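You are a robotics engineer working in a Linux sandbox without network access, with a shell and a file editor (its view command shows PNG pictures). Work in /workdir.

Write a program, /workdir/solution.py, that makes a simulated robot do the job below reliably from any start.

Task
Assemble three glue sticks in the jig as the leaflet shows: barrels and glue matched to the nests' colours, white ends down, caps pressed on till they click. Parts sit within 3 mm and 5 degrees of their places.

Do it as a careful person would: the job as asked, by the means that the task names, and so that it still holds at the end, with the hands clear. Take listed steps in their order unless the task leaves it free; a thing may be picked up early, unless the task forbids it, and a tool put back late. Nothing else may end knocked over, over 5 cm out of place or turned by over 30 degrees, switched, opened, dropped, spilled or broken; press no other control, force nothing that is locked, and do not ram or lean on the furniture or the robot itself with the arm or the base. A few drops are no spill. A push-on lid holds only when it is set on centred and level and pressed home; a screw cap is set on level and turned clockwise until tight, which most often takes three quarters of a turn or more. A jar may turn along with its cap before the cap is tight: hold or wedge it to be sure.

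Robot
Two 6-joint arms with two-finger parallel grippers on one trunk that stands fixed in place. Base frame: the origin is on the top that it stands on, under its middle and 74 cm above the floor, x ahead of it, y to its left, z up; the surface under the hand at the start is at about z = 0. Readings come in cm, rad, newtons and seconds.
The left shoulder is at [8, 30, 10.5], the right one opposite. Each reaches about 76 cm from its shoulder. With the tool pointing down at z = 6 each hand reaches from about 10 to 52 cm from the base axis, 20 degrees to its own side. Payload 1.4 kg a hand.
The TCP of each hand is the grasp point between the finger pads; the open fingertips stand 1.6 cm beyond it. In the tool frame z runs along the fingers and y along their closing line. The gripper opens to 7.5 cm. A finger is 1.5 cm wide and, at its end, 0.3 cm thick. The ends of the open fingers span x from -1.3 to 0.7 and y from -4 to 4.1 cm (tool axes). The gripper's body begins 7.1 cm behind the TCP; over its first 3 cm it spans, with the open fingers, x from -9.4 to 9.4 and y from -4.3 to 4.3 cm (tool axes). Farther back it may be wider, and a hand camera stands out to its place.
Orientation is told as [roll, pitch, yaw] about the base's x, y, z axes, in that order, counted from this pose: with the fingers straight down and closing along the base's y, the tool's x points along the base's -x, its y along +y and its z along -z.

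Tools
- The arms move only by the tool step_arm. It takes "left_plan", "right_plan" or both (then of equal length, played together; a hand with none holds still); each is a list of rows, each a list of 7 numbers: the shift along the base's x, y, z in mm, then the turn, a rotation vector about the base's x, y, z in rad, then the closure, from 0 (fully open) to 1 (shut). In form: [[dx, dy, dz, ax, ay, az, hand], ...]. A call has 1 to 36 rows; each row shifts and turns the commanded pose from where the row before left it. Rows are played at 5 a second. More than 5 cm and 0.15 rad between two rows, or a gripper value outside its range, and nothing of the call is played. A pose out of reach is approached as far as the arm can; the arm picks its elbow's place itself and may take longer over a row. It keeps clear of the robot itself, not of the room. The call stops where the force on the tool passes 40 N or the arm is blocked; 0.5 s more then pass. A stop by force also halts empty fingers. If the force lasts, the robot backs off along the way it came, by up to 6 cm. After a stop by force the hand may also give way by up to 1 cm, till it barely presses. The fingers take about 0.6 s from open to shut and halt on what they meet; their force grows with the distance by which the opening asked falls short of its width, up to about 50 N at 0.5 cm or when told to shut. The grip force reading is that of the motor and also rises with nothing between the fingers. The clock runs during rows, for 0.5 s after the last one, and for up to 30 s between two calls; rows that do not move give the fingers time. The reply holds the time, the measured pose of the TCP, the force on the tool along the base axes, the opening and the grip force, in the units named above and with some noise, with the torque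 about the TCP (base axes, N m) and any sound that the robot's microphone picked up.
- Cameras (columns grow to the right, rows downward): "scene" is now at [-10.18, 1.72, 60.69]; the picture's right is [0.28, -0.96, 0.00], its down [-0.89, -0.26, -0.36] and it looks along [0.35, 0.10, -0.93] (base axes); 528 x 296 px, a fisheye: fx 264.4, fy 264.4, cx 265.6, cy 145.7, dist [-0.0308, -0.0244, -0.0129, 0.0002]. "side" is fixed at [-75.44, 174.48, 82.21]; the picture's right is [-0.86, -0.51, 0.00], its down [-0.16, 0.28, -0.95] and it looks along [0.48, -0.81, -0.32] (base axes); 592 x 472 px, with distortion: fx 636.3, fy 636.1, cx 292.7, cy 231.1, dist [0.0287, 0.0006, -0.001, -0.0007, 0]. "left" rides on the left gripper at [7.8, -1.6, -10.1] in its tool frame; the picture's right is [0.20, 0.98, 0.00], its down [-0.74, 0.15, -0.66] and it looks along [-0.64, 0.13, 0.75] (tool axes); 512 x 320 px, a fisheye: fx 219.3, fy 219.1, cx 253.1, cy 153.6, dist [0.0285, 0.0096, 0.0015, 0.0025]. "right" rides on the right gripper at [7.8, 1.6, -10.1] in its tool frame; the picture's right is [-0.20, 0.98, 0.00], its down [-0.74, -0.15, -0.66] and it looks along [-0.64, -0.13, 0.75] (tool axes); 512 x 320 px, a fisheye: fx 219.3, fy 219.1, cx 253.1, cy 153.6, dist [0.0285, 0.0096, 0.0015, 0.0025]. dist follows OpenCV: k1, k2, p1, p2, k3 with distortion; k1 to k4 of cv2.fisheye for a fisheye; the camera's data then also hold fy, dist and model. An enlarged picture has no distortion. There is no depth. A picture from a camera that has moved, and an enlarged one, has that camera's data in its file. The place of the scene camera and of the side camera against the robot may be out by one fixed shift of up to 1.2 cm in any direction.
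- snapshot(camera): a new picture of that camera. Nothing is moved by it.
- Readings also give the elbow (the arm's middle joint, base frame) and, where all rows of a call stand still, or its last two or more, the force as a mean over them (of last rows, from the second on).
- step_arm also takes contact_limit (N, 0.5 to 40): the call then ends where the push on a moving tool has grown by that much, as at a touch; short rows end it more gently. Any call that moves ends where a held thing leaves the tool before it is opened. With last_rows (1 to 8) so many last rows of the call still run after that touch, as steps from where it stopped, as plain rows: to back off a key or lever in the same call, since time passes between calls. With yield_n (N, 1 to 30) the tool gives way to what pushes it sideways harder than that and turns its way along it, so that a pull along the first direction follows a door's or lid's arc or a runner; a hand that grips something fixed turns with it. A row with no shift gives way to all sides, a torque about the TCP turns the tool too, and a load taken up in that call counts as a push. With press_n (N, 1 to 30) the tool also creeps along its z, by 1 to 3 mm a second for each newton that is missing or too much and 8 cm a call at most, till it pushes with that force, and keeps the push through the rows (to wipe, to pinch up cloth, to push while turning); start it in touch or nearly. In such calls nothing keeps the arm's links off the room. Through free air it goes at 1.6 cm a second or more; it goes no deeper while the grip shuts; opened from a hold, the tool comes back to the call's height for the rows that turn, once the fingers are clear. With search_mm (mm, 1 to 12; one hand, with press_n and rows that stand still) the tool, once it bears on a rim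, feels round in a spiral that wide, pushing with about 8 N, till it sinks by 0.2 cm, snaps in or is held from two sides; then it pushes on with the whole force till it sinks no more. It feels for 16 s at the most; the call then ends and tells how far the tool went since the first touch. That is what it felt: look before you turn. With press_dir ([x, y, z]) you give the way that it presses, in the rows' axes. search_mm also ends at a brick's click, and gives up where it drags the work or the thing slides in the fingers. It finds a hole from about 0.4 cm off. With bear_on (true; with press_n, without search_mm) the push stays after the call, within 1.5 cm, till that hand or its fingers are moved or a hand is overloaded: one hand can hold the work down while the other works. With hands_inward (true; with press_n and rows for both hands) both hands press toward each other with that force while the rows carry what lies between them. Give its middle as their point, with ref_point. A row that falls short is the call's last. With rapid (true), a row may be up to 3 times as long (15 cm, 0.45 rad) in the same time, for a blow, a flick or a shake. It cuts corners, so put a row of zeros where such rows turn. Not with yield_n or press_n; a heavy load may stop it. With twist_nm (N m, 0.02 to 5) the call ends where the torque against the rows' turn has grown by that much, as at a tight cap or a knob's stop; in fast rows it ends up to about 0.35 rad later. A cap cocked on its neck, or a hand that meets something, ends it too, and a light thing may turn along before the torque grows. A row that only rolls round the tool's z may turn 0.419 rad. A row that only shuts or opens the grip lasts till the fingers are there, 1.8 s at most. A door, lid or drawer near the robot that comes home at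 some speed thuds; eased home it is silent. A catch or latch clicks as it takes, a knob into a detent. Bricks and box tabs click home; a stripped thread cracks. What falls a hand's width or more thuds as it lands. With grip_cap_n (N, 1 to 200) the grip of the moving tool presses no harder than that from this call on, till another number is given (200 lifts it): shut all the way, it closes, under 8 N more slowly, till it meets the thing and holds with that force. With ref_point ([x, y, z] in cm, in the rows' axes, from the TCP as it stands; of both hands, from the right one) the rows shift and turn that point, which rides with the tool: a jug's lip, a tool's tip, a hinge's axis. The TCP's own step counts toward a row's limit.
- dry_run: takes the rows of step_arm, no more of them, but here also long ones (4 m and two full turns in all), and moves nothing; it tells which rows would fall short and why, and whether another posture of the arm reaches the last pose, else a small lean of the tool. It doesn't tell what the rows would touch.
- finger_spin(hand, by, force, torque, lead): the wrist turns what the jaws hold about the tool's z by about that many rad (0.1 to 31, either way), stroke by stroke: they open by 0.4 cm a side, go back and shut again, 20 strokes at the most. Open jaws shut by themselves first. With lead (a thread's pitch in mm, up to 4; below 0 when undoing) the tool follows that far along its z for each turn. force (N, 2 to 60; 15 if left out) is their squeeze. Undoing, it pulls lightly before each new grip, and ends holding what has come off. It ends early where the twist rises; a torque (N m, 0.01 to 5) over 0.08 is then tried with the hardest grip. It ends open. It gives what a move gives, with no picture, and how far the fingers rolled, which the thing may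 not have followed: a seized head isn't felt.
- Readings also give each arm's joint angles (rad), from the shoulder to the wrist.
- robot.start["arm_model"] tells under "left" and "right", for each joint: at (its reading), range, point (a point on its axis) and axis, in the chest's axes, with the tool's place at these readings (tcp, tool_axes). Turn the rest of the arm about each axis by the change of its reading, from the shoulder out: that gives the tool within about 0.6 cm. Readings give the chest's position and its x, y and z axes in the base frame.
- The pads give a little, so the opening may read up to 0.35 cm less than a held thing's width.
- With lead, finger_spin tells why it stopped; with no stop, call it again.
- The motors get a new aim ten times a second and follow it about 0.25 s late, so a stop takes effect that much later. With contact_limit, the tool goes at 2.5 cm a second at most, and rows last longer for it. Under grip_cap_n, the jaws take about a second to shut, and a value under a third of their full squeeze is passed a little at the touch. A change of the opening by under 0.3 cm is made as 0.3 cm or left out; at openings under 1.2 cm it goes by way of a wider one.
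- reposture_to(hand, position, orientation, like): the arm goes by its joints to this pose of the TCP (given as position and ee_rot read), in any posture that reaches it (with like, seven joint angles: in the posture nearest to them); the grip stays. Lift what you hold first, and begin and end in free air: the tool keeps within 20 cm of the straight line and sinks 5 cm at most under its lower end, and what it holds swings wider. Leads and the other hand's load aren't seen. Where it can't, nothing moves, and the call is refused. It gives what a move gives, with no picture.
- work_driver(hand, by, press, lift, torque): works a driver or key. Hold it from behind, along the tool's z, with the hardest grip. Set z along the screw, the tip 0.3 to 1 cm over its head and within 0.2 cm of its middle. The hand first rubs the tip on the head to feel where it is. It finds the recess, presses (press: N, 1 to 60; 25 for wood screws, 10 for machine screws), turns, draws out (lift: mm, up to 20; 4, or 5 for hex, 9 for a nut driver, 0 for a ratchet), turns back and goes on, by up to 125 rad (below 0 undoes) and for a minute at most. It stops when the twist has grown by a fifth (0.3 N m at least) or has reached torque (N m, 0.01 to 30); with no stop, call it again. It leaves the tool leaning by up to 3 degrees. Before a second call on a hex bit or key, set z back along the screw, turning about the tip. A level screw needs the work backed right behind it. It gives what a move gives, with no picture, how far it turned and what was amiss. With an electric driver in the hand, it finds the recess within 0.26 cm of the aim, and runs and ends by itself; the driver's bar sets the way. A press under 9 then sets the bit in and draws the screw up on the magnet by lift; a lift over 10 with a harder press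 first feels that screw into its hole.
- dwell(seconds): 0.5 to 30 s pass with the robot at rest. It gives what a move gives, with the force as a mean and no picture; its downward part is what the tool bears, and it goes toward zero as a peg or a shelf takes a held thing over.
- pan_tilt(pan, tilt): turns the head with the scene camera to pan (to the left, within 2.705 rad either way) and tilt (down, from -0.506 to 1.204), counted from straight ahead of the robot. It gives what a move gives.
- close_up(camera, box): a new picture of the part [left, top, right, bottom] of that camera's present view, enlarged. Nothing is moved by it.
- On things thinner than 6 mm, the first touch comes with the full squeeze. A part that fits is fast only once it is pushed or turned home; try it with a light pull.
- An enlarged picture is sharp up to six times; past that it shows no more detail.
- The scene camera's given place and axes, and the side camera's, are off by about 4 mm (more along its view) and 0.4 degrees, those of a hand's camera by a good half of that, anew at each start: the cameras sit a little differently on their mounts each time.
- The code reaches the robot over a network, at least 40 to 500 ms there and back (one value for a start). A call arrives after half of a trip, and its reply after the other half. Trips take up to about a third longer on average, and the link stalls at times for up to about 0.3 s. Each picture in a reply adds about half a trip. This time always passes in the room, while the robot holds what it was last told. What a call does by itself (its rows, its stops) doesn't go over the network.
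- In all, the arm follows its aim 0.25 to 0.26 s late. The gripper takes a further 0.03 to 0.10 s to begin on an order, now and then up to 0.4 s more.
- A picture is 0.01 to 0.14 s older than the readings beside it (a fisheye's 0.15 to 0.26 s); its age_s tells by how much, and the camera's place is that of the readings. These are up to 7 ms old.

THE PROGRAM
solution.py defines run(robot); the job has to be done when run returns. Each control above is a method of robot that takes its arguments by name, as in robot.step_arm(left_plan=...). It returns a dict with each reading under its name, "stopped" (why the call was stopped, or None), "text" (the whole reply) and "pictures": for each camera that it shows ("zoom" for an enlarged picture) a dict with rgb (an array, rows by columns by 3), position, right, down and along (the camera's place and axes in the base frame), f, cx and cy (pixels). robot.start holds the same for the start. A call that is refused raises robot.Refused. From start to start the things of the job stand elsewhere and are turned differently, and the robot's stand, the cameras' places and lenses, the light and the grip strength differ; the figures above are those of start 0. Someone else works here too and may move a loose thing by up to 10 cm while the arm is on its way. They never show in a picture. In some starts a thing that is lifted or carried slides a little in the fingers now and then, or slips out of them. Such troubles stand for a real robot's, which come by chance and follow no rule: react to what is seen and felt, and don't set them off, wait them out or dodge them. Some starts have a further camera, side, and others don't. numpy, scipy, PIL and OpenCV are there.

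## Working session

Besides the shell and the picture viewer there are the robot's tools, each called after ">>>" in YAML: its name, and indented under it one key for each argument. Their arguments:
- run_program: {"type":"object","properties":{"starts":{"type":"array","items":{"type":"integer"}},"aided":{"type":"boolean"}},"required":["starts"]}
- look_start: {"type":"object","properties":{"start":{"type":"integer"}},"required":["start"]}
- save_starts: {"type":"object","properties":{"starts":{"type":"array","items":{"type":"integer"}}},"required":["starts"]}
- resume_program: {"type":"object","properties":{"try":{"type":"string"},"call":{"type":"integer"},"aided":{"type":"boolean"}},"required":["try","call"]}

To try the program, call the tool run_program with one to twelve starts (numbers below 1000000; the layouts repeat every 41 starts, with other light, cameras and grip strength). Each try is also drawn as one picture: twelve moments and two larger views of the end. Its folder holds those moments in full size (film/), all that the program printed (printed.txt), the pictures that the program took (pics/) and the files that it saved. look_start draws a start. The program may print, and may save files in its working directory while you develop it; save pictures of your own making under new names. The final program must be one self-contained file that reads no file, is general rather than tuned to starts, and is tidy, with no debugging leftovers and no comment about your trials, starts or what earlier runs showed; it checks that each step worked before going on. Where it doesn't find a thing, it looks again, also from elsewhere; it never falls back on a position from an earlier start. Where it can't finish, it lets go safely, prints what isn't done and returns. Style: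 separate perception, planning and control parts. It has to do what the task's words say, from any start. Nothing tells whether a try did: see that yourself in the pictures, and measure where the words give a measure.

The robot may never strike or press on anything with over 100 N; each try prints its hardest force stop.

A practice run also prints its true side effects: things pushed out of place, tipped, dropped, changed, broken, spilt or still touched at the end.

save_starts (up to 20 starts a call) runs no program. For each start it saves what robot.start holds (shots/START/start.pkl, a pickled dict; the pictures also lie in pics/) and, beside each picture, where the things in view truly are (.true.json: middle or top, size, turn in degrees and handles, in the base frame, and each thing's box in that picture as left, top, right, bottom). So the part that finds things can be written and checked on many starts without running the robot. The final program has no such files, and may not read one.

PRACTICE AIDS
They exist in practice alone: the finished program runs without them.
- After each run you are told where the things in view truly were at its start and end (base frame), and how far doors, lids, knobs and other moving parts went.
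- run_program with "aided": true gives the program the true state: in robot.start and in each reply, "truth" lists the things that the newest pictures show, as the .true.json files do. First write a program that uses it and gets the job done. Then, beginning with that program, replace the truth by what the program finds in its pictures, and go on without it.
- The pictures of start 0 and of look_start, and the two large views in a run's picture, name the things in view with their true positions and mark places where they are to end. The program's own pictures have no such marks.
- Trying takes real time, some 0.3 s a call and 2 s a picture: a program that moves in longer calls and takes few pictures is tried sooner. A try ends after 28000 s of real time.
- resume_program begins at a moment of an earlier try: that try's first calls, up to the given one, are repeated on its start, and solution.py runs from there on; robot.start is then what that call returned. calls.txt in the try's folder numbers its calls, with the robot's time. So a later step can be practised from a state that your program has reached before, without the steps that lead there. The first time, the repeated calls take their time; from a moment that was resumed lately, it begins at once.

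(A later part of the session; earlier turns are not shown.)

```bash
cd /workdir; cat dev/p3_plan.py
```

```text
# ======================================================================================
# Planning
# ======================================================================================

FULL_OPENING = 7.5
LIFT = 5.0                # height from which a grasp is approached and to which a hand withdraws
JOINT_MARGIN = 0.1


def signed_angle(axis, start, end):
    """The turn about an axis that takes one vector as near as possible to another."""
    along = np.sum(start * axis, -1) * np.sum(end * axis, -1)
    return np.arctan2(np.cross(start, end) @ axis, np.sum(start * end, -1) - along)


def spun(axis, angles, vectors):
    return (turn(np.multiply.outer(angles, axis)) @ vectors[..., None])[..., 0]


class Chain:
    """Kinematics of an arm with a base joint, three parallel pitch joints, a yaw and a roll joint."""

    def __init__(self, start, side):
        model, chest = start["arm_model"][side], np.array(start["chest position"])
        self.used = [i for i, (low, high) in enumerate(model["range"]) if high > low]
        self.home, self.limits, self.axes = (np.array(model[key], float)[self.used] for key in ("at", "range", "axis"))
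        self.axes = unit(self.axes)
        self.points = np.array(model["point"])[self.used] + chest
        self.home_tool = make_pose(model["tcp"] + chest, nearest_rotation(np.transpose(model["tool_axes"])))
        self.wrist = self.points[4] + self.axes[4] * (self.axes[4] @ (self.points[5] - self.points[4]))

    def links(self, joints):
        """For each joint the motion, from the start posture, of the link that follows it."""
        motions, total = [], np.eye(4)
        for i, (axis, point) in enumerate(zip(self.axes, self.points)):
            rotation = turn(np.multiply.outer(joints[..., i] - self.home[i], axis))
            total = total @ make_pose(point - rotation @ point, rotation)
            motions.append(total)
        return motions

    def tool(self, joints):
        return self.links(joints)[-1] @ self.home_tool

    def joints_for(self, poses):
        """Closed-form inverse kinematics; a pose beyond reach gives a stretched elbow."""
        base, pitch, _, _, yaw, roll = self.axes
        foot, shoulder, elbow, hinge = self.points[:4]
        move = poses @ inverse(self.home_tool)
        wrist = carry(move, [self.wrist])[..., 0, :] - foot
        d_base = signed_angle(base, self.wrist - foot, wrist)
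        pointing, sideways = (spun(base, -d_base, move[..., :3, :3] @ axis) for axis in (roll, yaw))
        d_pitch = signed_angle(pitch, roll, pointing)
        d_yaw = signed_angle(yaw, roll, spun(pitch, -d_pitch, pointing))
        d_roll = signed_angle(roll, yaw, spun(yaw, -d_yaw, spun(pitch, -d_pitch, sideways)))
        span = foot + spun(base, -d_base, wrist) + spun(pitch, d_pitch, hinge - self.wrist) - shoulder
        upper, fore = elbow - shoulder, hinge - elbow
        cosine = (norm(span) ** 2 - upper @ upper - fore @ fore) / (2 * norm(upper) * norm(fore))
        d_elbow = np.arccos(np.clip(cosine, -1, 1)) - signed_angle(pitch, upper, fore)
        d_shoulder = signed_angle(pitch, upper + spun(pitch, d_elbow, fore), span)
        joints = self.home + np.stack([d_base, d_shoulder, d_elbow, d_pitch - d_shoulder - d_elbow, d_yaw, d_roll], -1)
        middle = self.limits.mean(1)
        return middle + (joints - middle + np.pi) % (2 * np.pi) - np.pi

    def margin(self, joints):
        """Distance from the joint limits and from the stretched elbow."""
        limits = np.minimum(joints - self.limits[:, 0], self.limits[:, 1] - joints).min(-1)
        return np.minimum(limits, joints[..., 2] - 0.3)


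class Calibration:
    """Where a hand and its camera truly are, learned from the camera's sightings of the jig."""
    SIGMAS = np.array([0.035] * 6 + [0.012] * 6           # joint offsets and their slopes
                      + [0.7, 0.7, 0.2] + [0.003] * 3     # place of the arm
                      + [0.17] * 3 + [0.005] * 3)         # seat of the camera
    FLOOR = np.diag([0.05] * 3 + [0.002] * 3) ** 2        # what the model does not explain

    def __init__(self, chain):
        self.chain, self.sightings = chain, []
        self.values, self.covariance = np.zeros(len(self.SIGMAS)), np.diag(self.SIGMAS ** 2)

    def _terms(self, values, joints):
        offsets = values[:6] + values[6:12] * (joints - self.chain.home)
        return offsets, motion(values[12:18], self.chain.points[0]), motion(values[18:], np.zeros(3))

    def correction(self, joints, values=None):
        """The motion from the hand's pose as read to its true pose."""
        offsets, place, _ = self._terms(self.values if values is None else values, joints)
        return place @ self.chain.tool(joints + offsets) @ inverse(self.chain.tool(joints))

    def camera(self, joints, as_read, values=None):
        values = self.values if values is None else values
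        return self.correction(joints, values) @ as_read @ self._terms(values, joints)[2]

    def links(self, joints):
        offsets, place, _ = self._terms(self.values, joints)
        return [place @ link for link in self.chain.links(joints + offsets)]

    def joints_for(self, poses):
        """The joint readings at which the hand truly has these poses."""
        joints = self.chain.joints_for(inverse(motion(self.values[12:18], self.chain.points[0])) @ poses)
        return joints - self._terms(self.values, joints - self.values[:6])[0]

    def add(self, joints, as_read, seen, covariance):
        weight = np.linalg.cholesky(np.linalg.inv(covariance + self.FLOOR)).T
        self.sightings.append((joints, as_read, seen, weight))
        joints, as_read, seen, weights = map(np.array, zip(*self.sightings))

        def residuals(sigmas):
            miss = twist_between(self.camera(joints, as_read, sigmas * self.SIGMAS), seen)
            return np.concatenate([(weights @ miss[..., None]).ravel(), sigmas])

        fit = least_squares(residuals, self.values / self.SIGMAS, loss="soft_l1", f_scale=2.5, max_nfev=8)
        self.values = fit.x * self.SIGMAS
        self.covariance = np.linalg.inv(fit.jac.T @ fit.jac) * np.outer(self.SIGMAS, self.SIGMAS)


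class Body:
    """An arm's shape: balls for keeping clear of things, solids for what it hides and obstructs."""
    # Balls of one finger as (x, distance from its inner face, z, radius) in the tool frame.
    FINGER = np.array([(0.3, 0.15, 1.3, 0.35), (-0.3, 0.15, 1.1, 0.35), (0.3, 0.4, 0.0, 0.5), (-1.3, 0.4, -0.1, 0.5),
                       (0.1, 0.7, -1.5, 0.8), (-2.2, 0.7, -1.5, 0.8), (-0.2, 1.2, -3.3, 1.3), (-3.6, 1.2, -3.5, 1.3),
                       (-0.7, 1.9, -5.5, 2.2), (-4.3, 1.9, -5.7, 2.2), (-7.9, 1.9, -6.2, 2.2)])
    HAND = np.array([(x, y, -7.6, 2.0) for x in (-8.2, -4.4, -0.4) for y in (-4.2, 0, 4.2)]
                    + [(-4.4, 0, -10, 3.8), (-4.4, 0, -13.5, 3.8), (-8, 0, -10, 2.5)])
    FINGER_CORNERS = np.array([(0.85, 0, 1.65), (0.85, 0.35, 1.65), (-0.4, 0, 1.65), (-0.4, 0.35, 1.65),
                               (0.9, 0, -6), (0.9, 3.4, -5.5), (0.9, 3.4, -6.5), (-8.5, 0, -6), (-8.5, 3.4, -6)])

    def __init__(self, calibration, camera_in_tool):
        self.calibration, self.camera_in_tool, chain = calibration, camera_in_tool, calibration.chain
        foot, shoulder, elbow, hinge, yaw_point, _ = chain.points
        housing = camera_in_tool[:3, 3] - 1.5 * axis_of(camera_in_tool)
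        stalk = np.linspace((0, 0, -12.7), housing, 5)[:-1]
        self.hand = np.vstack([self.HAND, np.c_[stalk, np.full(4, 1.3)], [*housing, 2.2]])
        motor = chain.wrist + 1.65 * (yaw_point - chain.wrist)
        self.limbs = [(1, shoulder, elbow, 5.0), (2, elbow, hinge, 5.5), (3, chain.wrist, motor, 5.0)]
        self.pedestal = Solid.rod(foot * [1, 1, 0], shoulder * UP + foot * [1, 1, 0] + 3 * UP, 6.0)
        self.mount = Solid.box(make_pose(foot * [1, 1, 0]), (-4.5, 4.5), (-10.5, 10.5), (0, 1.8))

    def fingers(self, tool, opening):
        return [Solid(carry(tool, (self.FINGER_CORNERS + opening / 2 * EY) * [1, side, 1])) for side in (-1, 1)]

    def solids(self, joints, opening):
        links = self.calibration.links(joints)
        tool = links[-1] @ self.calibration.chain.home_tool
        limbs = [Solid.rod(*carry(links[link], [start - 3 * unit(end - start), end + 3 * unit(end - start)]), radius)
                 for link, start, end, radius in self.limbs]
        return [*limbs, Solid.box(tool, (-9.5, 1), (-6.5, 6.5), (-9, -6)), *self.fingers(tool, opening),
                Solid.rod(*carry(tool, [(-4.4, 0, -8), (-4.4, 0, -17)]), 3.3),
                Solid.rod(*carry(tool, self.hand[[-5, -1], :3]), 1.4)]

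    def clearance(self, joints, obstacles, opening, load=()):
        """The least distance of the arm from the bench, the obstacles and itself; `load` are held balls."""
        links = self.calibration.links(joints)
        finger = self.FINGER + [0, opening / 2, 0, 0]
        balls = np.vstack([self.hand, finger, finger * [1, -1, 1, 1], np.reshape(load, (-1, 4))])
        centres, radii = [carry(links[-1] @ self.calibration.chain.home_tool, balls[:, :3])], [balls[:, 3]]
        for link, start, end, radius in self.limbs:
            centres.append(carry(links[link], np.linspace(start, end, int(norm(end - start) / 6) + 2)[link == 1:]))
            radii.append(np.full(centres[-1].shape[-2], radius))
        shoulder, elbow = np.moveaxis(carry(links[1], self.limbs[0][1:3]), -2, 0)[..., None, :]
        outer, outer_radii = np.concatenate([centres[0], centres[3]], -2), np.concatenate([radii[0], radii[3]])
        share = np.clip(np.sum((outer - shoulder) * unit(elbow - shoulder), -1) / norm(elbow - shoulder), 0, 1)
        own = np.minimum(norm(outer - shoulder - share[..., None] * (elbow - shoulder)) - self.limbs[0][3],
                         np.minimum(self.pedestal.distance(outer), self.mount.distance(outer))) - outer_radii
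        centres, radii = np.concatenate(centres, -2), np.concatenate(radii)
        gaps = centres[..., 2] - radii
        for solid in obstacles:
            near = ((centres > solid.low - 9) & (centres < solid.high + 9)).all(-1)
            gaps[near] = np.minimum(gaps[near], solid.distance(centres[near]) - np.broadcast_to(radii, near.shape)[near])
        return np.minimum(gaps.min(-1), own.min(-1))


def tool_rotation(azimuth, tilt):
    """Fingers leaning from straight down towards an azimuth, closing level, camera underneath."""
    return (turn(np.multiply.outer(azimuth, UP)) @ turn(np.multiply.outer(tilt, -EY))) @ np.diag([-1.0, 1.0, -1.0])


def load_balls(shape, in_tool):
    levels = np.linspace(0.6 * shape.radius, shape.length - 0.6 * shape.radius, int(shape.length / 1.5) + 1)
    return np.c_[carry(in_tool, np.outer(levels, UP)), np.full(len(levels), 1.1 * shape.radius)]


def plan_path(body, start, goal, obstacles, opening, load=(), wanted=2.0):
    """Joint waypoints from start to goal on a lazily checked roadmap, or None."""
    chain, random = body.calibration.chain, np.random.default_rng(0)

    def clearance(joints):
        wrist = carry(chain.links(joints)[-1], [chain.wrist])[..., 0, :] - chain.points[0]
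        ahead = spun(chain.axes[0], joints[..., 0] - chain.home[0], unit((chain.wrist - chain.points[0]) * [1, 1, 0]))
        return np.minimum(body.clearance(joints, obstacles, opening, load), np.sum(wrist * ahead, -1) - 5)

    ends = np.array([start, goal])
    end_gaps = clearance(ends)

    def free(joints):
        ways = np.abs(joints[:, None] - ends).max(-1)
        return clearance(joints) >= np.minimum(wanted, (end_gaps - 0.25 + 7 * ways).min(1))

    lifted = [chain.joints_for(raised(chain.tool(ends), height) @ make_pose(rotation=turn(lean * EY)))
              for height in (4, 9, 15) for lean in (0, -0.3, -0.6)]
    along = start + random.uniform(0, 1, (260, 1)) * (goal - start)
    nodes = np.vstack([*lifted, along + random.normal(0, 1, (260, 6)) * random.uniform(0.1, 0.6, (260, 1))])
    nodes = nodes[chain.margin(nodes) > JOINT_MARGIN]
    nodes = np.vstack([ends, nodes[free(nodes)][:70]])
    lengths = norm((nodes[:, None] - nodes) * [1.5, 1.5, 1.2, 0.8, 0.8, 0.5]) + 0.15
    checked = set()
    for _ in range(400):
        previous = dijkstra(lengths, directed=False, indices=1, return_predecessors=True)[1]
        if previous[0] < 0:
            return None
        route = [0]
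        while route[-1] != 1:
            route.append(previous[route[-1]])
        for a, b in zip(route, route[1:]):
            if (a, b) not in checked:
                if not free(np.linspace(nodes[a], nodes[b], int(lengths[a, b] / 0.035) + 2)).all():
                    lengths[a, b] = lengths[b, a] = 0
                    break
                checked.add((a, b))
        else:
            return nodes[route[1:]]
    return None


@dataclass(frozen=True)
class Handling:
    """How a kind of part is gripped and put in."""
    heights: tuple        # grasp points along the axis, the best first
    tilt: float           # best angle between the fingers and the part's axis
    opening: float        # of the fingers around it
    force: float          # of the grip, N
    mouth: float          # height of the rim that it goes into or over
    gaps: tuple           # heights above that rim at which it is lined up
    depth: float          # how far the hand takes it in
    rise: float           # how far the hand comes straight down, and goes up again


HANDLING = {
    "barrel": Handling((5.2, 6.2, 4.4), 0.9, 5.0, 25, JigModel.RIM, (1.8, 0.7), 1.5, 5.0),
    "core": Handling((7.3, 6.3), 0.55, 4.6, 14, JigModel.FLOOR + 10.4, (1.8, 0.7), 4.2, 6.5),
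    "cap": Handling((2.3, 1.7), 0.3, 5.4, 30, JigModel.FLOOR + 10.4, (2.4, 0.6), 1.7, 4.5),
}
TILTS = np.radians(np.arange(-115, 116, 5))
SPINS = make_pose(rotation=turn(np.outer(np.radians(np.arange(0, 360, 10)), UP)))


@dataclass
class Transfer:
    """One way to take a part and put it down; the poses are the hand's."""
    side: str
    cost: float
    above: np.ndarray
    grasp: np.ndarray
    release: np.ndarray


def posture_cost(body, poses, obstacles, opening, load=()):
    """Cost of hand poses: small with room to spare, infinite if out of reach or touching something."""
    joints = body.calibration.joints_for(poses)
    margin, cost = body.calibration.chain.margin(joints), np.full(poses.shape[:-2], np.inf)
    usable = margin > JOINT_MARGIN
    if usable.any():
        gap = body.clearance(joints[usable], obstacles, opening, load)
        cost[usable] = np.where(gap > 0.1, 2 * ramp(gap, 1.6, 0) ** 2 + 2 * ramp(margin[usable], 0.4, 0) ** 2, np.inf)
    return cost


def descent_options(body, poses, obstacles, opening, rise, leans):
    """Cost of coming down to each hand pose, and from where; `leans` may ease the wrist up there."""
    cost, above = posture_cost(body, poses, obstacles, opening), poses.copy()
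    usable = np.isfinite(cost)
    if usable.any():
        ways = [[raised(poses[usable], share * rise) @ make_pose(rotation=turn(share * lean * EY)) for share in (0.5, 1)]
                for lean in leans]
        costs = np.array([0.4 * sum(posture_cost(body, stop, obstacles, opening) for stop in way) + abs(lean)
                          for lean, way in zip(leans, ways)])
        cost[usable] += costs.min(0)
        above[usable] = np.array([way[1] for way in ways])[costs.argmin(0), np.arange(usable.sum())]
    return cost, above


def grips(kind):
    """Hand poses (height, tilt) in a part's frame; a flat grip is shallow, to spare the fingertips."""
    points = np.array(HANDLING[kind].heights)[:, None, None] * UP - np.outer(np.sin(TILTS) ** 3, EX) * 0.7
    return make_pose(points, tool_rotation(np.zeros_like(TILTS), TILTS))


class GripTable:
    """For each arm and each grip of a part, the best way for the hand to stand and what it costs."""

    def __init__(self, bodies, part, obstacles, in_jig=False):
        handling, self.kind, self.sides, rows = HANDLING[part.kind], part.kind, list(bodies), []
        poses = axial_pose(origin(part.pose), axis_of(part.pose)) @ SPINS @ grips(part.kind)[:, :, None]
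        slant = np.abs(poses[..., 2, 1])
        tried = (slant < 0.3) & (in_jig | (angle_between(axis_of(poses), -UP) < 1.25))
        rise, leans = (handling.rise, [0.0]) if in_jig else (LIFT, [0.0, -0.17, -0.34])
        for side, body in bodies.items():
            cost, above = np.full(slant.shape, np.inf), poses.copy()
            cost[tried], above[tried] = descent_options(body, poses[tried], obstacles[side], handling.opening, rise, leans)
            outward = unit((origin(poses) - body.calibration.chain.points[0]) * [1, 1, 0])
            cost += 6 * slant + (1.5 if in_jig else 0.2) * np.sum(poses[..., :3, 1] * outward, -1) ** 2
            best = (*np.indices(cost.shape[:2]), cost.argmin(-1))
            rows.append((cost[best], poses[best], above[best]))
        self.cost, self.poses, self.above = map(np.array, zip(*rows))
        self.cost += 0.2 * np.arange(len(handling.heights))[:, None] + in_jig * 1.5 * np.abs(TILTS - handling.tilt)

    def transfer_to(self, target):
        """The cheapest transfer from this pose of the part to another."""
        total = self.cost + target.cost
        best = np.unravel_index(total.argmin(), total.shape)
        return Transfer(self.sides[best[0]], total[best], self.above[best], self.poses[best], target.poses[best])


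def staging_poses(part, spots, bases):
    """Poses in which a part may rest on the bench between two grips, at a few well spread spots."""
    chosen, shape = [], part.shape
    for spot in sorted(spots, key=lambda spot: min(abs(norm((spot - base)[:2]) - 24) for base in bases)):
        if len(chosen) < 8 and all(norm(spot - other) > 7 for other in chosen):
            chosen.append(spot)
    for spot in chosen:
        yield make_pose(spot)
        for axis in heading(np.arange(8) * np.pi / 4):
            yield axial_pose(spot + shape.radius * UP - shape.length / 2 * axis, axis)


def plan_relay(bodies, part, source, target, spots, obstacles):
    """The best way to set a part down for a new grip: the cost of both legs, the first leg and the pose."""
    bases, options = [body.calibration.chain.points[0] for body in bodies.values()], [(np.inf, None, None)]
    for pose in staging_poses(part, spots, bases):
        stage = GripTable(bodies, part.moved_to(pose), obstacles)
        first = source.transfer_to(stage)
        options.append((first.cost + stage.transfer_to(target).cost, first, pose))
    return min(options, key=lambda option: option[0])


def plan_views(body, jig, obstacles, count=3):
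    """Postures, unlike each other, in which the hand camera sees the jig from its long side."""
    places = grid((-20, 1, 4), (-24, 25, 4), (17, 26, 4))
    rotations = tool_rotation(*grid((-1.2, 1.3, 0.3), (0.15, 1.0, 0.2)).T)
    poses = make_pose(carry(jig, places)[:, None], rotations).reshape(-1, 4, 4)
    sight = carry(inverse(poses @ body.camera_in_tool), [origin(jig)])[:, 0]
    along_jig = np.abs(unit(origin(poses @ body.camera_in_tool) - origin(jig)) @ jig[:3, 1])
    framed = (angle_between(sight, np.array([0, -0.27, 1])) < 0.22) & (norm(sight) < 36) & (along_jig < 0.62)
    joints, along_jig = body.calibration.joints_for(poses[framed]), along_jig[framed]
    usable = (body.calibration.chain.margin(joints) > 0.2) & (body.clearance(joints, obstacles, FULL_OPENING) > 4)
    joints, merit, views = joints[usable], -along_jig[usable], []
    while len(views) < min(count, len(joints)):
        views.append(joints[merit.argmax()])
        merit = norm(joints[:, None] - views).min(1) - 0.7 * along_jig[usable]
    return views
```

```bash
cd /workdir; cat dev/p5_task.py dev/p9_dev.py; cat dev/show.py dev/calls.py dev/sub.py
```

```text
# ======================================================================================
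# The job
# ======================================================================================

KINDS = ("barrel", "core", "cap")
VIEWPOINTS = ((0.0, Arm.REARED), (-0.8, Arm.AHEAD), (0.8, Arm.AHEAD))    # pan of the head, posture of the arms


class Lookout:
    """Keeps the knowledge of the bench up to date with the head camera."""

    def __init__(self, head, arms):
        self.head, self.arms, self.bench, self.staging = head, arms, None, []

    def robot_solids(self):
        return [Bench.POLE_FOOT, *itertools.chain(*(arm.solids() for arm in self.arms.values()))]

    def find_jig(self):
        """Finds the jig, reads its labels, and corrects the camera's place and colours by it."""
        camera, blinds = self.head.camera, self.robot_solids()
        view = camera.whole()
        rough, _ = find_fixture(view, JigModel(), grid((16, 44, 0.9), (-40, 40, 0.9), (-0.4, 0.45, 0.1)), blinds)
        view = camera.close_up(view.pose, carry(rough, JigModel.plate_points()), 4)
        guess = Guess(rough, 0.7 * np.eye(3), [0.004 * EX, 0.004 * EY, 0.04 * UP])
        seen = locate(view, JigModel(), guess, blinds)
        if not seen.sure:
            return False
        jig = level_poses(np.array([*origin(seen.pose)[:2], np.arctan2(seen.pose[1, 0], seen.pose[0, 0])]))
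        self.bench, camera.gains = Bench(jig, read_labels(view, seen.pose)), white_gains(view, seen.pose)
        self.head.error = make_pose(origin(jig) - origin(seen.pose))
        return True

    def survey(self):
        """Finds the leaflet, the parts that are still loose, and free places for setting a part down."""
        bench, survey = self.bench, Survey(self.head.camera, self.bench, self.robot_solids())
        blinds = survey.robot_solids + bench.nest_solids
        if bench.leaflet is None or likeness(survey.whole, LeafletModel(), bench.leaflet, blinds) < 0.6:
            places = grid((26, 58, 1.2), (-46, 46, 1.5), (-0.6, 0.65, 0.075))
            leaflet, score = find_fixture(survey.whole, LeafletModel(), places, blinds)
            bench.leaflet = leaflet if score > 0.5 else bench.leaflet
        survey.update()
        if self.head.pan == 0:
            self.staging = bench.free_spots(survey.whole, survey.blinds())

    def is_home(self, kind, colour):
        """Whether the part is seen sitting where it belongs."""
        part = self.bench.seated(kind, colour)
        view = self.head.camera.whole()
        view = self.head.camera.close_up(view.pose, [self.bench.nests[colour] + 7 * UP], 7)
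        seen = locate(view, part.model, part.guess(0.15, 0.5, 0.02), self.robot_solids() + self.bench.solids())
        return True


class Hand:
    """What one arm does with a part."""

    def __init__(self, arm, other, bench):
        self.arm, self.other, self.bench = arm, other, bench
        self.part = self.in_tool = None

    def obstacles(self, *without):
        return self.bench.obstacles(*without) + self.other.solids()

    def travel(self, pose):
        load = load_balls(self.part.shape, self.in_tool) if self.part else ()
        self.arm.travel(self.arm.calibration.joints_for(pose), self.obstacles(), load)

    def calibrate(self):
        """Learns the arm's errors from a few views of the jig."""
        arm, jig, good = self.arm, self.bench.jig, 0
        for joints in plan_views(arm.body, jig, self.obstacles(), 6):
            arm.travel(joints, self.obstacles())
            doubt = 0.3 if good else 1.0
            view = arm.look(carry(jig, JigModel.plate_points()), 2 + 3 * doubt)
            guess = Guess(jig, 0.9 * doubt * np.eye(3), 0.045 * doubt * np.eye(3), view.eye)
            seen = locate(view, self.bench.jig_model, guess, arm.fingers() + [part.solid for part in self.bench.loose])
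            if seen.sure and seen.support > 0.7:
                arm.calibration.add(arm.joints, arm.camera_as_read, jig @ inverse(seen.pose) @ view.pose, seen.covariance)
                arm.camera.gains = arm.camera.gains if good else white_gains(view, seen.pose)
                good += 1
            if good == 3:
                break
        if not good:
            raise Setback(f"the {arm.side} hand's camera does not find the jig")

    def sight(self, part, across):
        """The part where the hand's camera finds it."""
        view = self.arm.look(carry(part.pose, [(0, 0, 0), (0, 0, part.shape.length)]), part.shape.radius + 2.5 * across)
        guess = part.guess(across, 0.25, 0.015, 0.1 * across)
        seen = locate(view, part.model, guess, self.arm.fingers() + self.bench.solids(part))
        if not seen.sure:
            raise Setback(f"the {part} is not where it was")
        return seen.pose

    def take(self, part, transfer):
        """Goes to the part, finds it from close by, grips it and lifts it."""
        arm, handling = self.arm, HANDLING[part.kind]
        arm.open(handling.opening)
        self.travel(transfer.above)
        above, grasp = inverse(part.pose) @ transfer.above, inverse(part.pose) @ transfer.grasp
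        part.pose = self.sight(part, 0.7)
        arm.settle(part.pose @ above, np.zeros(3), 0.2, tries=3)
        part.pose = self.sight(part, 0.3)
        if not arm.move(raised(part.pose @ grasp, 1.2), contact_limit=12):
            raise Setback(f"the hand met something above the {part}")
        arm.settle(part.pose @ grasp, np.zeros(3), 0.12, tries=4)
        arm.shut(handling.force)
        self.bench.loose = [other for other in self.bench.loose if other is not part]
        self.part, self.in_tool = part, inverse(grasp)
        self.check_grip()
        arm.move(part.pose @ above)
        self.check_grip()

    def check_grip(self):
        if abs(self.arm.width + 0.15 - 2 * self.part.shape.radius) > 0.35:
            part, self.part = self.part, None
            raise Setback(f"the {part} is not in the fingers")

    def held(self):
        return self.part.moved_to(self.arm.pose @ self.in_tool)

    def measure_grip(self, view, blinds, doubt):
        """Finds how the part sits in the fingers."""
        hand = self.arm.pose
        x, y, z = hand[:3, :3].T
        lean = np.cross(y, axis_of(self.held().pose))
        guess = Guess(self.held().pose, [0.3 * doubt * x, 0.15 * y, 0.3 * doubt * z], [0.04 * doubt * y, 0.012 * lean], origin(hand))
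        seen = locate(view, self.part.model, guess, self.arm.fingers() + blinds)
        if seen.sure:
            self.in_tool = inverse(hand) @ seen.pose
        return seen.sure

    def hand_pose_for(self, pose):
        """The hand pose, near the present one, that gives the held part this foot and axis."""
        now = self.held().pose
        return make_pose(origin(pose), swing(axis_of(now), axis_of(pose)) @ now[:3, :3]) @ inverse(self.in_tool)

    def find_mouth(self, view, colour):
        """The middle of the rim that the held part goes into or over, as the view has it."""
        bench, mouth = self.bench, self.bench.nests[colour] + HANDLING[self.part.kind].mouth * UP
        blinds = self.arm.fingers() + [self.held().solid]
        if self.part.kind == "barrel":
            pose, model = bench.jig, bench.jig_model
            blinds += [part.solid for part in [*bench.placed.values(), *bench.loose]]
        else:
            barrel = bench.placed["barrel", colour]
            pose, model = barrel.pose, barrel.model
            blinds += bench.solids(barrel)
        seen = locate(view, model, Guess(pose, np.diag([0.2, 0.2, 0.12]), 0.005 * np.eye(3), mouth), blinds,
                      0 if self.part.kind == "barrel" else 2)
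        return carry(seen.pose @ inverse(pose), [mouth])[0] if seen.sure else None

    def line_up(self, colour):
        """Brings the part's lower end over the mouth by eye, step by step; returns the mouth."""
        arm, handling = self.arm, HANDLING[self.part.kind]
        mouth = self.bench.nests[colour] + handling.mouth * UP
        for gap in (*handling.gaps, handling.gaps[-1], handling.gaps[-1]):
            held = self.held()
            view = arm.look([mouth - 2.5 * UP, *carry(held.pose, [(0, 0, 0), (0, 0, held.shape.length)])], 2.6)
            gripped, seen = self.measure_grip(view, [], 1.0), self.find_mouth(view, colour)
            mouth = mouth if seen is None else seen
            off = origin(self.held().pose) - mouth
            if gripped and seen is not None and norm(off[:2]) < 0.06 and off[2] < handling.gaps[-1] + 0.3:
                break
            arm.settle(self.hand_pose_for(make_pose(mouth + gap * UP)), origin(self.in_tool), 0.04)
            self.check_grip()
        return mouth

    def lower(self, foot, limit):
        """Lowers the part's lower end straight down to a point; tells by how much it stays above it."""
        arm = self.arm
        for _ in range(14):
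            height = (origin(self.held().pose) - foot)[2]
            if height < 0.15:
                break
            stride = 0.45 if height > HANDLING[self.part.kind].depth - 0.8 else 1.0
            if not arm.move(self.hand_pose_for(make_pose(foot + max(height - stride, 0) * UP)), 0.5, contact_limit=limit):
                break
            if (origin(self.held().pose) - foot)[2] > height - 0.1 and arm.read("force")[2] > limit:
                break
        return (origin(self.held().pose) - foot)[2]

    def press(self, foot):
        """Presses the cap down until it clicks."""
        arm = self.arm
        for _ in range(14):
            twist = arm.miss(self.hand_pose_for(make_pose(foot)))
            twist[2] = -0.45
            stopped = not arm.play([twist], rest=2)
            if "click" in arm.reading["text"] or stopped or arm.read("force")[2] > 34:
                break
        clicked = "click" in arm.reading["text"]
        for _ in range(10):
            if arm.read("force")[2] < 4:
                break
            twist = arm.miss(self.hand_pose_for(make_pose(foot)))
            twist[2] = 0.6
            arm.play([twist])
        return clicked

    def put_in(self, colour, release):
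        """Carries the part to its stick, puts it in or on, and withdraws."""
        arm, handling = self.arm, HANDLING[self.part.kind]
        self.measure_grip(arm.look([origin(arm.pose), origin(self.held().pose)], 4), [], 1.5)
        self.travel(raised(release, handling.rise))
        self.check_grip()
        for _ in range(4):
            foot = self.line_up(colour) - handling.depth * UP
            if self.lower(foot, 8) < handling.depth - 0.8 or self.part.kind == "cap":
                break
            arm.move(raised(arm.pose, 2))
            self.check_grip()
        else:
            raise Setback(f"the {self.part} does not go in")
        if self.part.kind == "cap":
            self.press(foot)
        self.let_go(handling.rise)

    def set_down(self, pose, release):
        """Puts the part down on the bench."""
        self.travel(raised(release, 3))
        self.check_grip()
        self.measure_grip(self.arm.look([origin(self.arm.pose), origin(self.held().pose)], 4), [], 1.5)
        self.arm.settle(self.hand_pose_for(raised(pose, 0.7)), np.zeros(3), 0.15, tries=3)
        self.arm.move(self.hand_pose_for(raised(pose, -0.4)), 0.25, contact_limit=4)
        self.bench.loose.append(self.part.moved_to(pose))
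        self.let_go(3.5)

    def let_go(self, rise):
        self.arm.open(HANDLING[self.part.kind].opening)
        self.part = None
        self.arm.move(raised(self.arm.pose, rise))

    def park(self, pitches):
        goal = self.arm.posture(pitches)
        if np.abs(goal - self.arm.joints).max() > 0.1:
            self.arm.travel(goal, self.obstacles())


class Job:
    """The order of the work and the answers to setbacks."""

    def __init__(self, robot):
        self.head, self.arms = Head(robot), {side: Arm(robot, side) for side in ("left", "right")}
        self.lookout, self.hands = Lookout(self.head, self.arms), {}

    @property
    def bench(self):
        return self.lookout.bench

    def prepare(self):
        pan, pitches = VIEWPOINTS[0]
        self.head.face(pan)
        for arm in self.arms.values():
            arm.follow([arm.posture(Arm.TUCKED), arm.posture(pitches)])
        if not self.lookout.find_jig():
            raise Setback("the jig is not found")
        left, right = self.arms.values()
        self.hands = {"left": Hand(left, right, self.bench), "right": Hand(right, left, self.bench)}
        self.look_around()
        for hand in self.hands.values():
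            hand.calibrate()
            hand.park(pitches)

    def stand_back(self, viewpoint=VIEWPOINTS[0]):
        self.head.face(viewpoint[0])
        for hand in self.hands.values():
            hand.park(viewpoint[1])

    def look_around(self):
        """Surveys the bench, from more than one viewpoint if a part is missing."""
        for viewpoint in VIEWPOINTS:
            self.stand_back(viewpoint)
            self.lookout.survey()
            if not self.bench.missing():
                break
        self.stand_back()

    def fit(self, kind, colour):
        """One attempt to bring a part home, or to a place from which it can be."""
        bench, handling = self.bench, HANDLING[kind]
        parts = [part for part in bench.loose if part.kind == kind and part.colour in (colour, None)]
        if not parts:
            raise Setback(f"no {kind} is found for the {colour} stick")
        bodies = {side: arm.body for side, arm in self.arms.items()}
        under = [bench.placed[below, colour] for below in KINDS[:2] if kind == "cap"]
        inside = parts[0].moved_to(make_pose(bench.nests[colour] + (handling.mouth - handling.depth) * UP))
        target = GripTable(bodies, inside, {side: hand.obstacles(*under) for side, hand in self.hands.items()}, True)
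        around = [{side: hand.obstacles(part) for side, hand in self.hands.items()} for part in parts]
        sources = [GripTable(bodies, part, obstacles) for part, obstacles in zip(parts, around)]
        part, source, obstacles = min(zip(parts, sources, around), key=lambda option: option[1].transfer_to(target).cost)
        transfer, stage = source.transfer_to(target), None
        if transfer.cost > 4.5:
            cost, first, pose = plan_relay(bodies, part, source, target, self.lookout.staging, obstacles)
            if cost + 1.5 < transfer.cost:
                transfer, stage = first, pose
        if not np.isfinite(transfer.cost):
            raise Setback(f"no hand can bring the {part} to the jig")
        hand = self.hands[transfer.side]
        hand.take(part, transfer)
        if stage is None:
            hand.put_in(colour, transfer.release)
            bench.placed[kind, colour] = bench.seated(kind, colour)
        else:
            hand.set_down(stage, transfer.release)

    def assemble(self):
        for kind in KINDS:
            for colour in sorted(self.bench.nests, key=lambda colour: self.bench.nests[colour][1]):
                for _ in range(4):
                    self.look_around()
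                    try:
                        self.fit(kind, colour)
                    except Setback as setback:
                        print(f"Setback: {setback}")
                        for hand in self.hands.values():
                            if hand.part:
                                return
                    self.stand_back()
                    if (kind, colour) in self.bench.placed:
                        part = self.bench.placed.pop((kind, colour))
                        self.lookout.is_home(kind, colour)
                        self.bench.placed[kind, colour] = part
                        break
                else:
                    return


def run(robot):
    job = Job(robot)
    job.prepare()
    job.assemble()


# ---------------- development wrapper (not part of the final program) ----------------
import pickle as _pk, builtins as _bi, traceback as _tb, sys as _sys
np.set_printoptions(precision=2,suppress=True,linewidth=220)
_out=open('out.txt','w');_LOG=dict(calls=[],fits=[]);_STATE=dict(n=0,t=0.0,truth=None,pic=None)
def dbg(*a): _bi.print(f"[{_STATE['n']:4d} {_STATE['t']:5.0f}]",*a,file=_out,flush=True)
def print(*a): dbg('PRINT',*a);_bi.print(f"[{_STATE['n']}]",*a)
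_STD=('clock','left_','right_','chest','head pan')
class _Rec:
    def __init__(s,robot): s._r=robot;s.start=robot.start;s.Refused=robot.Refused
    def __getattr__(s,name):
        f=getattr(s._r,name)
        def call(**kw):
            r=f(**kw);_STATE['n']+=1;_STATE['t']=r.get('clock',_STATE['t'])
            if r.get('truth'): _STATE['truth']=r['truth']
            pics={k:{a:b for a,b in v.items() if a!='rgb'} for k,v in r.get('pictures',{}).items()}
            if pics: _STATE['k']=_STATE.get('k',-1)+1;_STATE['pic']=(_STATE['n'],_STATE['k'],list(pics.values())[0])
            _LOG['calls'].append((_STATE['n'],name,kw,{k:v for k,v in r.items() if k not in('pictures','arm_model')},pics))
            ex=[l for l in r['text'].split('\n') if not l.startswith(_STD) and 'joints allow' not in l and l.strip()]
            if ex and not pics: dbg('   >>',name,' | '.join(ex)[:400])
            return r
        return call
_View_init=View.__init__
def _vi(s,picture,pose,gains): _View_init(s,picture,pose,gains);s.pic=_STATE['pic'];s.gains=gains;s.truth=_STATE['truth']
View.__init__=_vi
_RM_init=RoundModel.__init__
def _ri(s,kind,colour): _RM_init(s,kind,colour);s.key=(kind,colour)
RoundModel.__init__=_ri
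def _true_part(truth,kind,colour,near):
    c=[t for t in truth or [] if t['name'].endswith(kind) and (colour is None or t['name'].startswith(colour))]
    return min(c,key=lambda t:norm(np.array(t['centre'])-near)) if c else None
_locate=locate
def locate(view,model,guess,blinds=(),searches=3):
    S=_locate(view,model,guess,blinds,searches);key=getattr(model,'key',None) or ('jig',model.colours);who=_sys._getframe(1).f_code.co_name
    _LOG['fits'].append(dict(who=who,pic=view.pic,pose=view.pose,gains=view.gains,key=key,guess=(guess.pose,guess.pivot,guess.spread),
        blinds=[(b.normals.astype('f4'),b.offsets.astype('f4')) for b in blinds_near(view,model,guess,blinds)],result=vars(S),truth=view.truth,t=_STATE['t']))
    tw=twist_between(guess.pose,S.pose);extra=''
    if key[0]=='jig' and who=='find_jig': _STATE['J']=S.pose
    if key[0]!='jig':
        c=origin(S.pose)+model.shape.length/2*axis_of(S.pose);t=_true_part(view.truth,*key,c)
        extra=f' centre {c} tilt {np.degrees(angle_between(axis_of(S.pose),UP)):.1f}'
        if t: extra+=f" true {t['centre']} {t['tilt']}"
    if who!='find' or S.merit>0.95: dbg(f"  {'ok ' if S.sure else 'NO '}{who} {key[0]} {key[1] if key[0]!='jig' else ''} like {S.likeness:.2f} sup {S.support:.2f} n {S.count} d {tw[:3]} {np.degrees(norm(tw[3:])):.1f}deg{extra}")
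    return S
def _trace(cls,name,show=lambda s,a,r:''):
    f=getattr(cls,name)
    def g(s,*a,**k):
        try: r=f(s,*a,**k)
        except Setback as e: dbg(f'{name} raised',e);raise
        dbg(name,show(s,a,r));return r
    setattr(cls,name,g)
_trace(Lookout,'find_jig',lambda s,a,r:(r,s.bench and origin(s.bench.jig),s.bench and round(s.bench.jig[1,0],4),s.bench and s.bench.jig_model.colours,s.head.camera.gains,origin(s.head.error)))
_trace(Lookout,'survey',lambda s,a,r:(f'leaflet {None if s.bench.leaflet is None else np.r_[origin(s.bench.leaflet)[:2],np.degrees(s.bench.leaflet[1,0])]} spots {len(s.staging)} '+'; '.join(f'{p} {p.centre.round(1)}' for p in s.bench.loose)))
_trace(Hand,'calibrate',lambda s,a,r:(np.degrees(s.arm.calibration.values[:6]),s.arm.camera.gains))
_trace(Hand,'take',lambda s,a,r:f'{s.arm.side} {a[0]} cost {a[1].cost:.1f} w {s.arm.width} gamma {np.degrees(angle_between(-axis_of(s.in_tool),UP)):.0f} in_tool {origin(s.in_tool)}')
_trace(Hand,'line_up',lambda s,a,r:f'off {origin(s.held().pose)-r} tilt {np.degrees(angle_between(axis_of(s.held().pose),UP)):.1f} mouth-nest {r-s.bench.nests[a[0]]} in_tool {origin(s.in_tool)}')
_trace(Hand,'lower',lambda s,a,r:f'short {r:.2f} off {origin(s.held().pose)-a[0]} F {s.arm.read("force")}')
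_trace(Hand,'press',lambda s,a,r:f'{r} off {origin(s.held().pose)-a[0]} F {s.arm.read("force")}')
_trace(Hand,'set_down',lambda s,a,r:f'{origin(a[0])} {axis_of(a[0])}')
_settle=Arm.settle
def _st(s,target,point,*a,**k):
    n=_STATE['n'];_settle(s,target,point,*a,**k);dbg('    settle',_STATE['n']-n,'calls, off mm',10*(carry(s.pose,[point])-carry(target,[point]))[0],f'{np.degrees(norm(s.miss(target)[3:])):.1f}deg')
Arm.settle=_st
_run=run
def run(robot):
    _LOG['start']={k:v for k,v in robot.start.items() if k!='pictures'};_LOG['start']['pictures']={k:{a:(b if a!='rgb' else np.zeros(np.shape(b)[:2]+(0,))) for a,b in v.items()} for k,v in robot.start['pictures'].items()}
    try: _run(_Rec(robot))
    except Exception:
        dbg(_tb.format_exc());_bi.print(_tb.format_exc()[-900:])
    finally: _pk.dump(_LOG,open('log.pkl','wb'))
# python3 dev/show.py RUNGLOB [filter-expr] [size] [cols] [refit]
exec(open('/workdir/dev/devlib.py').read());exec(load_parts('p1_base','p2_see','p2b_survey','p3_plan'))
np.set_printoptions(precision=2,suppress=True,linewidth=200)
def load_run(g):
    run=sorted(glob.glob('/workdir/runs/'+g+'*'))[-1];return run,pickle.load(open(run+'/log.pkl','rb'))
def pic_files(run):
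    num=lambda p:int(os.path.basename(p).split('_')[0])
    return sorted([p for p in glob.glob(run+'/pics/*.png') if num(p)>0],key=num)
def rebuild(run,f):
    n,k,meta=f['pic'];pic=dict(meta,rgb=cv2.imread(pic_files(run)[k])[:,:,::-1].copy())
    v=View(pic,f['pose'],f['gains']);m=JigModel(f['key'][1]) if f['key'][0]=='jig' else RoundModel(*f['key'])
    g=Guess(f['guess'][0],[],[],f['guess'][1]);g.spread=f['guess'][2];bl=[]
    for nn,oo in f['blinds']:
        b=Solid.__new__(Solid);b.normals,b.offsets=nn,oo;bl.append(b)
    return v,m,g,bl
if __name__=='__main__':
    run,L=load_run(sys.argv[1]);flt=sys.argv[2] if len(sys.argv)>2 else 'True';size=int(sys.argv[3]) if len(sys.argv)>3 else 320;cols=int(sys.argv[4]) if len(sys.argv)>4 else 1600//size
    ims=[]
    for f in L['fits']:
        S=Sighting(**f['result']);n=f['pic'][0];who=f['who'];kind,colour=f['key'];sure=S.sure
        if not eval(flt): continue
        v,m,g,bl=rebuild(run,f)
        if len(sys.argv)>5: S=locate(v,m,g,bl)
        ims.append(overlay(v,[(m,S.pose,(0,0,255) if S.sure else (255,0,255))],bl,size,f"{n} {who} {kind}\nl{S.likeness:.2f} s{S.support:.2f} n{S.count}"))
    print(len(ims));sheet(ims[:30],min(cols,len(ims)))
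exec(open('/workdir/dev/show.py').read().split("if __name__")[0])
run,L=load_run(sys.argv[1]);a,b=int(sys.argv[2]),int(sys.argv[3])
for n,name,kw,r,pics in L['calls']:
    if a<=n<=b and name=='step_arm':
        s='left' if 'left_plan' in kw else 'right';rows=np.array(kw[s+'_plan'])
        ex=[l for l in r['text'].split('\n') if not l.startswith(('clock','left_','right_','chest','head pan')) and 'joints allow' not in l and l.strip()]
        print(n,s[0],len(rows),rows[:,:3].sum(0).round(1),(rows[:,3:6].sum(0)*57.3).round(1),'pos',np.array(r[s+'_position']),'rot',(np.array(r[s+'_ee_rot'])*57.3).round(1),'F',np.array(r[s+'_force']),'w',r[s+'_grip_width'],' '.join(ex)[:60])
    elif a<=n<=b: print(n,name)
def sub(f,a,b,n=1):
    f='/workdir/dev/'+f+'.py';s=open(f).read();assert s.count(a)>=1,('missing',f,a);assert n==0 or s.count(a)==n,('count',s.count(a),f,a);open(f,'w').write(s.replace(a,b))
def between(f,a,b,new):
    f='/workdir/dev/'+f+'.py';s=open(f).read();i=s.index(a);j=s.index(b,i+1) if b else len(s);open(f,'w').write(s[:i]+new+s[j:])
```

```bash
cd /workdir; grep -n -E "press|snap|heard|lower|line_up" runs/013_start17/out.txt | head -60; echo; grep -n -E "press|snap|heard|lower|line_up" runs/013_start0/out.txt | head -60; cat dev/devlib.py
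```

```text
63:[  52    98] line_up off [ 0.03 -0.    0.62] tilt 0.8 mouth-nest [-0.1  -0.1   3.91] in_tool [4.53 0.09 2.44]
64:[  57   102] lower short -0.00 off [ 0.05  0.05 -0.  ] F [-0.4  0.3  1.4]
85:[  93   145] line_up off [0.01 0.02 0.69] tilt 0.5 mouth-nest [0.01 0.04 3.85] in_tool [4.51 0.09 2.85]
87:[  96   148] lower short 1.18 off [ 0.1  -0.16  1.18] F [0.2 0.3 0.1]
100:[ 114   162] line_up off [-0.01  0.02  0.59] tilt 0.4 mouth-nest [-0.1  -0.03  3.86] in_tool [4.5  0.09 2.87]
101:[ 119   166] lower short -0.08 off [ 0.09  0.05 -0.08] F [-1.5  1.5  1. ]
118:[ 147   200] line_up off [ 0.01 -0.01  0.75] tilt 0.4 mouth-nest [0.09 0.29 3.88] in_tool [3.86 0.03 2.65]
119:[ 157   209] lower short 0.14 off [ 0.09 -0.14  0.14] F [ 3.4 -3.2  0.2]
139:[ 196   253] line_up off [-0.   -0.02  0.74] tilt 0.3 mouth-nest [-0.17 -0.03 11.79] in_tool [ 3.37 -0.08  5.74]
140:[ 206   262] lower short -0.17 off [-0.25  0.43 -0.17] F [ 2.2 -3.   0.1]
160:[ 249   308] line_up off [0.01 0.01 0.71] tilt 0.4 mouth-nest [-0.11 -0.   11.71] in_tool [4.02 0.23 6.17]
161:[ 261   319] lower short 3.43 off [ 0.5  -0.47  3.43] F [ 3.3 -3.4  9.5]
173:[ 278   332] line_up off [-0.01 -0.01  0.69] tilt 0.5 mouth-nest [ 0.06 -0.03 11.75] in_tool [3.09 0.08 6.62]
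175:[ 281   335] lower short 3.91 off [ 0.01 -0.04  3.91] F [ 0.7  0.2 -0.5]
184:[ 291   341] line_up off [ 0.03 -0.02  0.68] tilt 0.8 mouth-nest [-0.07 -0.02 11.72] in_tool [3.26 0.08 6.58]
185:[ 300   350] lower short -0.18 off [-0.25  0.36 -0.18] F [ 1.1 -1.2  0.8]
206:[ 351   403] line_up off [-0.01  0.04  0.67] tilt 1.0 mouth-nest [-0.01  0.1  11.81] in_tool [3.82 0.25 6.49]
207:[ 359   410] lower short -0.07 off [-0.01  0.04 -0.07] F [ 3.  -2.2  1.5]
228:[ 390   447] line_up off [-0.02 -0.    0.65] tilt 0.7 mouth-nest [-0.26  0.07 11.66] in_tool [ 0.87 -0.03  2.03]
229:[ 396   452] lower short 0.11 off [0.04 0.04 0.11] F [1.2 0.7 1.1]
230:[ 406   464]    >> step_arm heard: snap
231:[ 419   476] press False off [-0.33 -0.35 -0.17] F [3.4 0.8 2.4]
251:[ 452   513] line_up off [-0.02  0.01  0.52] tilt 1.0 mouth-nest [-0.05  0.15 11.79] in_tool [ 0.99 -0.02  2.05]
252:[ 465   524] lower short 0.14 off [0.03 0.12 0.14] F [-0.5 -0.9  7.2]
253:[ 474   534]    >> step_arm heard: snap
254:[ 489   548] press False off [-0.28 -0.31 -0.07] F [1.7 1.2 4.3]
274:[ 529   589] line_up off [ 0.03 -0.05  0.57] tilt 0.1 mouth-nest [-0.07  0.22 11.53] in_tool [0.89 0.04 1.96]
276:[ 535   596] lower short 0.97 off [0.18 0.34 0.97] F [0.5 0.4 0.2]
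277:[ 548   611]    >> step_arm heard: snap
278:[ 556   618] press False off [-0.1  -0.17  0.57] F [0.1 0.4 1.4]

41:[  51   100] line_up off [ 0.03 -0.03  0.72] tilt 0.6 mouth-nest [-0.25 -0.2   3.95] in_tool [ 4.69 -0.09  2.29]
42:[  64   114] lower short 1.00 off [ 0.25 -0.4   1.  ] F [-3.   4.7  8.2]
55:[  93   143] line_up off [ 0.03 -0.02  0.73] tilt 0.8 mouth-nest [-0.27 -0.22  3.96] in_tool [ 4.87 -0.06  1.88]
57:[  98   148] lower short 1.04 off [ 0.   -0.02  1.04] F [0.9 0.1 0.2]
66:[ 112   160] line_up off [0.03 0.03 0.66] tilt 0.3 mouth-nest [-0.27 -0.23  3.99] in_tool [ 4.73 -0.08  1.97]
67:[ 118   167] lower short 0.10 off [ 0.01 -0.06  0.1 ] F [0.2 0.3 1.1]
87:[ 156   217] line_up off [-0.01 -0.02  0.72] tilt 0.3 mouth-nest [-0.05 -0.21  3.91] in_tool [ 4.82 -0.05  2.55]
88:[ 161   223] lower short -0.03 off [ 0.07 -0.   -0.03] F [ 1.1 -3.2  0.6]
109:[ 204   277] line_up off [0.04 0.01 0.71] tilt 0.7 mouth-nest [ 0.11 -0.21  3.86] in_tool [ 4.88 -0.11  2.16]
111:[ 208   281] lower short 1.07 off [-0.01 -0.    1.07] F [-0.1  0.5  0.7]
124:[ 227   299] line_up off [-0.    0.03  0.76] tilt 0.4 mouth-nest [ 0.02 -0.29  3.89] in_tool [ 4.85 -0.12  2.09]
125:[ 232   303] lower short -0.01 off [-0.03  0.01 -0.01] F [-0.3  0.3  0.8]
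145:[ 268   350] line_up off [0.02 0.03 0.62] tilt 0.4 mouth-nest [-0.23 -0.08 11.86] in_tool [3.76 0.02 6.26]
146:[ 276   360] lower short 0.03 off [0.   0.01 0.03] F [-0.1 -1.2  0.3]
167:[ 311   407] line_up off [-0.02  0.03  0.64] tilt 0.7 mouth-nest [-0.2  -0.16 11.7 ] in_tool [ 4.57 -0.04  4.5 ]
168:[ 320   418] lower short -0.04 off [ 0.03 -0.06 -0.04] F [0.3 0.  0.8]
189:[ 355   468] line_up off [ 0.04 -0.01  0.69] tilt 0.3 mouth-nest [-0.07 -0.08 11.79] in_tool [4.42 0.04 6.21]
190:[ 363   476] lower short 0.02 off [ 0.01 -0.04  0.02] F [ 1.6 -0.8  0.2]
210:[ 401   524] line_up off [ 0.06 -0.01  0.81] tilt 0.6 mouth-nest [-0.23 -0.18 11.6 ] in_tool [ 0.91 -0.15  1.97]
211:[ 406   530] lower short 0.09 off [0.01 0.07 0.09] F [ 0.3  0.1 -0.8]
212:[ 422   551]    >> step_arm heard: snap
213:[ 427   556] press False off [-0.3  -0.29 -0.17] F [-0.9  2.   3.6]
230:[ 458   597] line_up off [0.04 0.01 0.63] tilt 1.1 mouth-nest [ 0.01 -0.06 11.62] in_tool [ 0.97 -0.14  1.98]
231:[ 465   605] lower short 0.13 off [0.06 0.07 0.13] F [0.1 0.1 3.1]
232:[ 476   620]    >> step_arm heard: snap
233:[ 488   632] press False off [-0.11 -0.35 -0.05] F [1.7 3.5 3. ]
254:[ 523   680] line_up off [ 0.01 -0.01  0.56] tilt 0.2 mouth-nest [ 0.14  0.09 11.73] in_tool [ 1.07 -0.11  2.  ]
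256:[ 531   689] lower short 0.31 off [-0.06 -0.15  0.31] F [-0.2 -1.   0.2]
257:[ 552   714] press False off [-0.1  -0.26  0.03] F [-0.1  1.4  2.6]
import pickle,json,glob,time,sys,os
def load_parts(*names):
    return ''.join(open(f'/workdir/dev/{f}.py').read() for f in names)
def overlay(view,items,blinds=(),size=None,text=''):
    im=np.ascontiguousarray(np.clip(view.image,0,255).astype(np.uint8)[:,:,::-1])
    for model,pose,col in items:
        e=model.edges(pose,view.eye);vis=e.facing&view.shows(e.points,blinds)
        for p in view.project(e.points)[vis]: cv2.circle(im,(int(p[0]*16),int(p[1]*16)),16,col,-1,cv2.LINE_AA,4)
    if size:
        s=size/max(im.shape[:2]);im=cv2.resize(im,None,fx=s,fy=s,interpolation=cv2.INTER_AREA)
        out=np.zeros((size,size,3),np.uint8);out[:im.shape[0],:im.shape[1]]=im[:size,:size];im=out
    for k,t in enumerate(text.split('\n')): cv2.putText(im,t,(3,13+14*k),0,0.45,(0,0,255),1,cv2.LINE_AA)
    return im
def sheet(ims,n,path='/workdir/view/m.png'):
    ims=list(ims)
    while len(ims)%n: ims.append(ims[0]*0)
    cv2.imwrite(path,np.vstack([np.hstack(ims[i:i+n]) for i in range(0,len(ims),n)]))
def truth(i):
    T={}
    for f in glob.glob(f'/workdir/shots/{i%41}/pics/*.true.json'):
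        for t in json.load(open(f))['things']: T[(t['name'],tuple(t['centre']))]=t
    return list(T.values())
```

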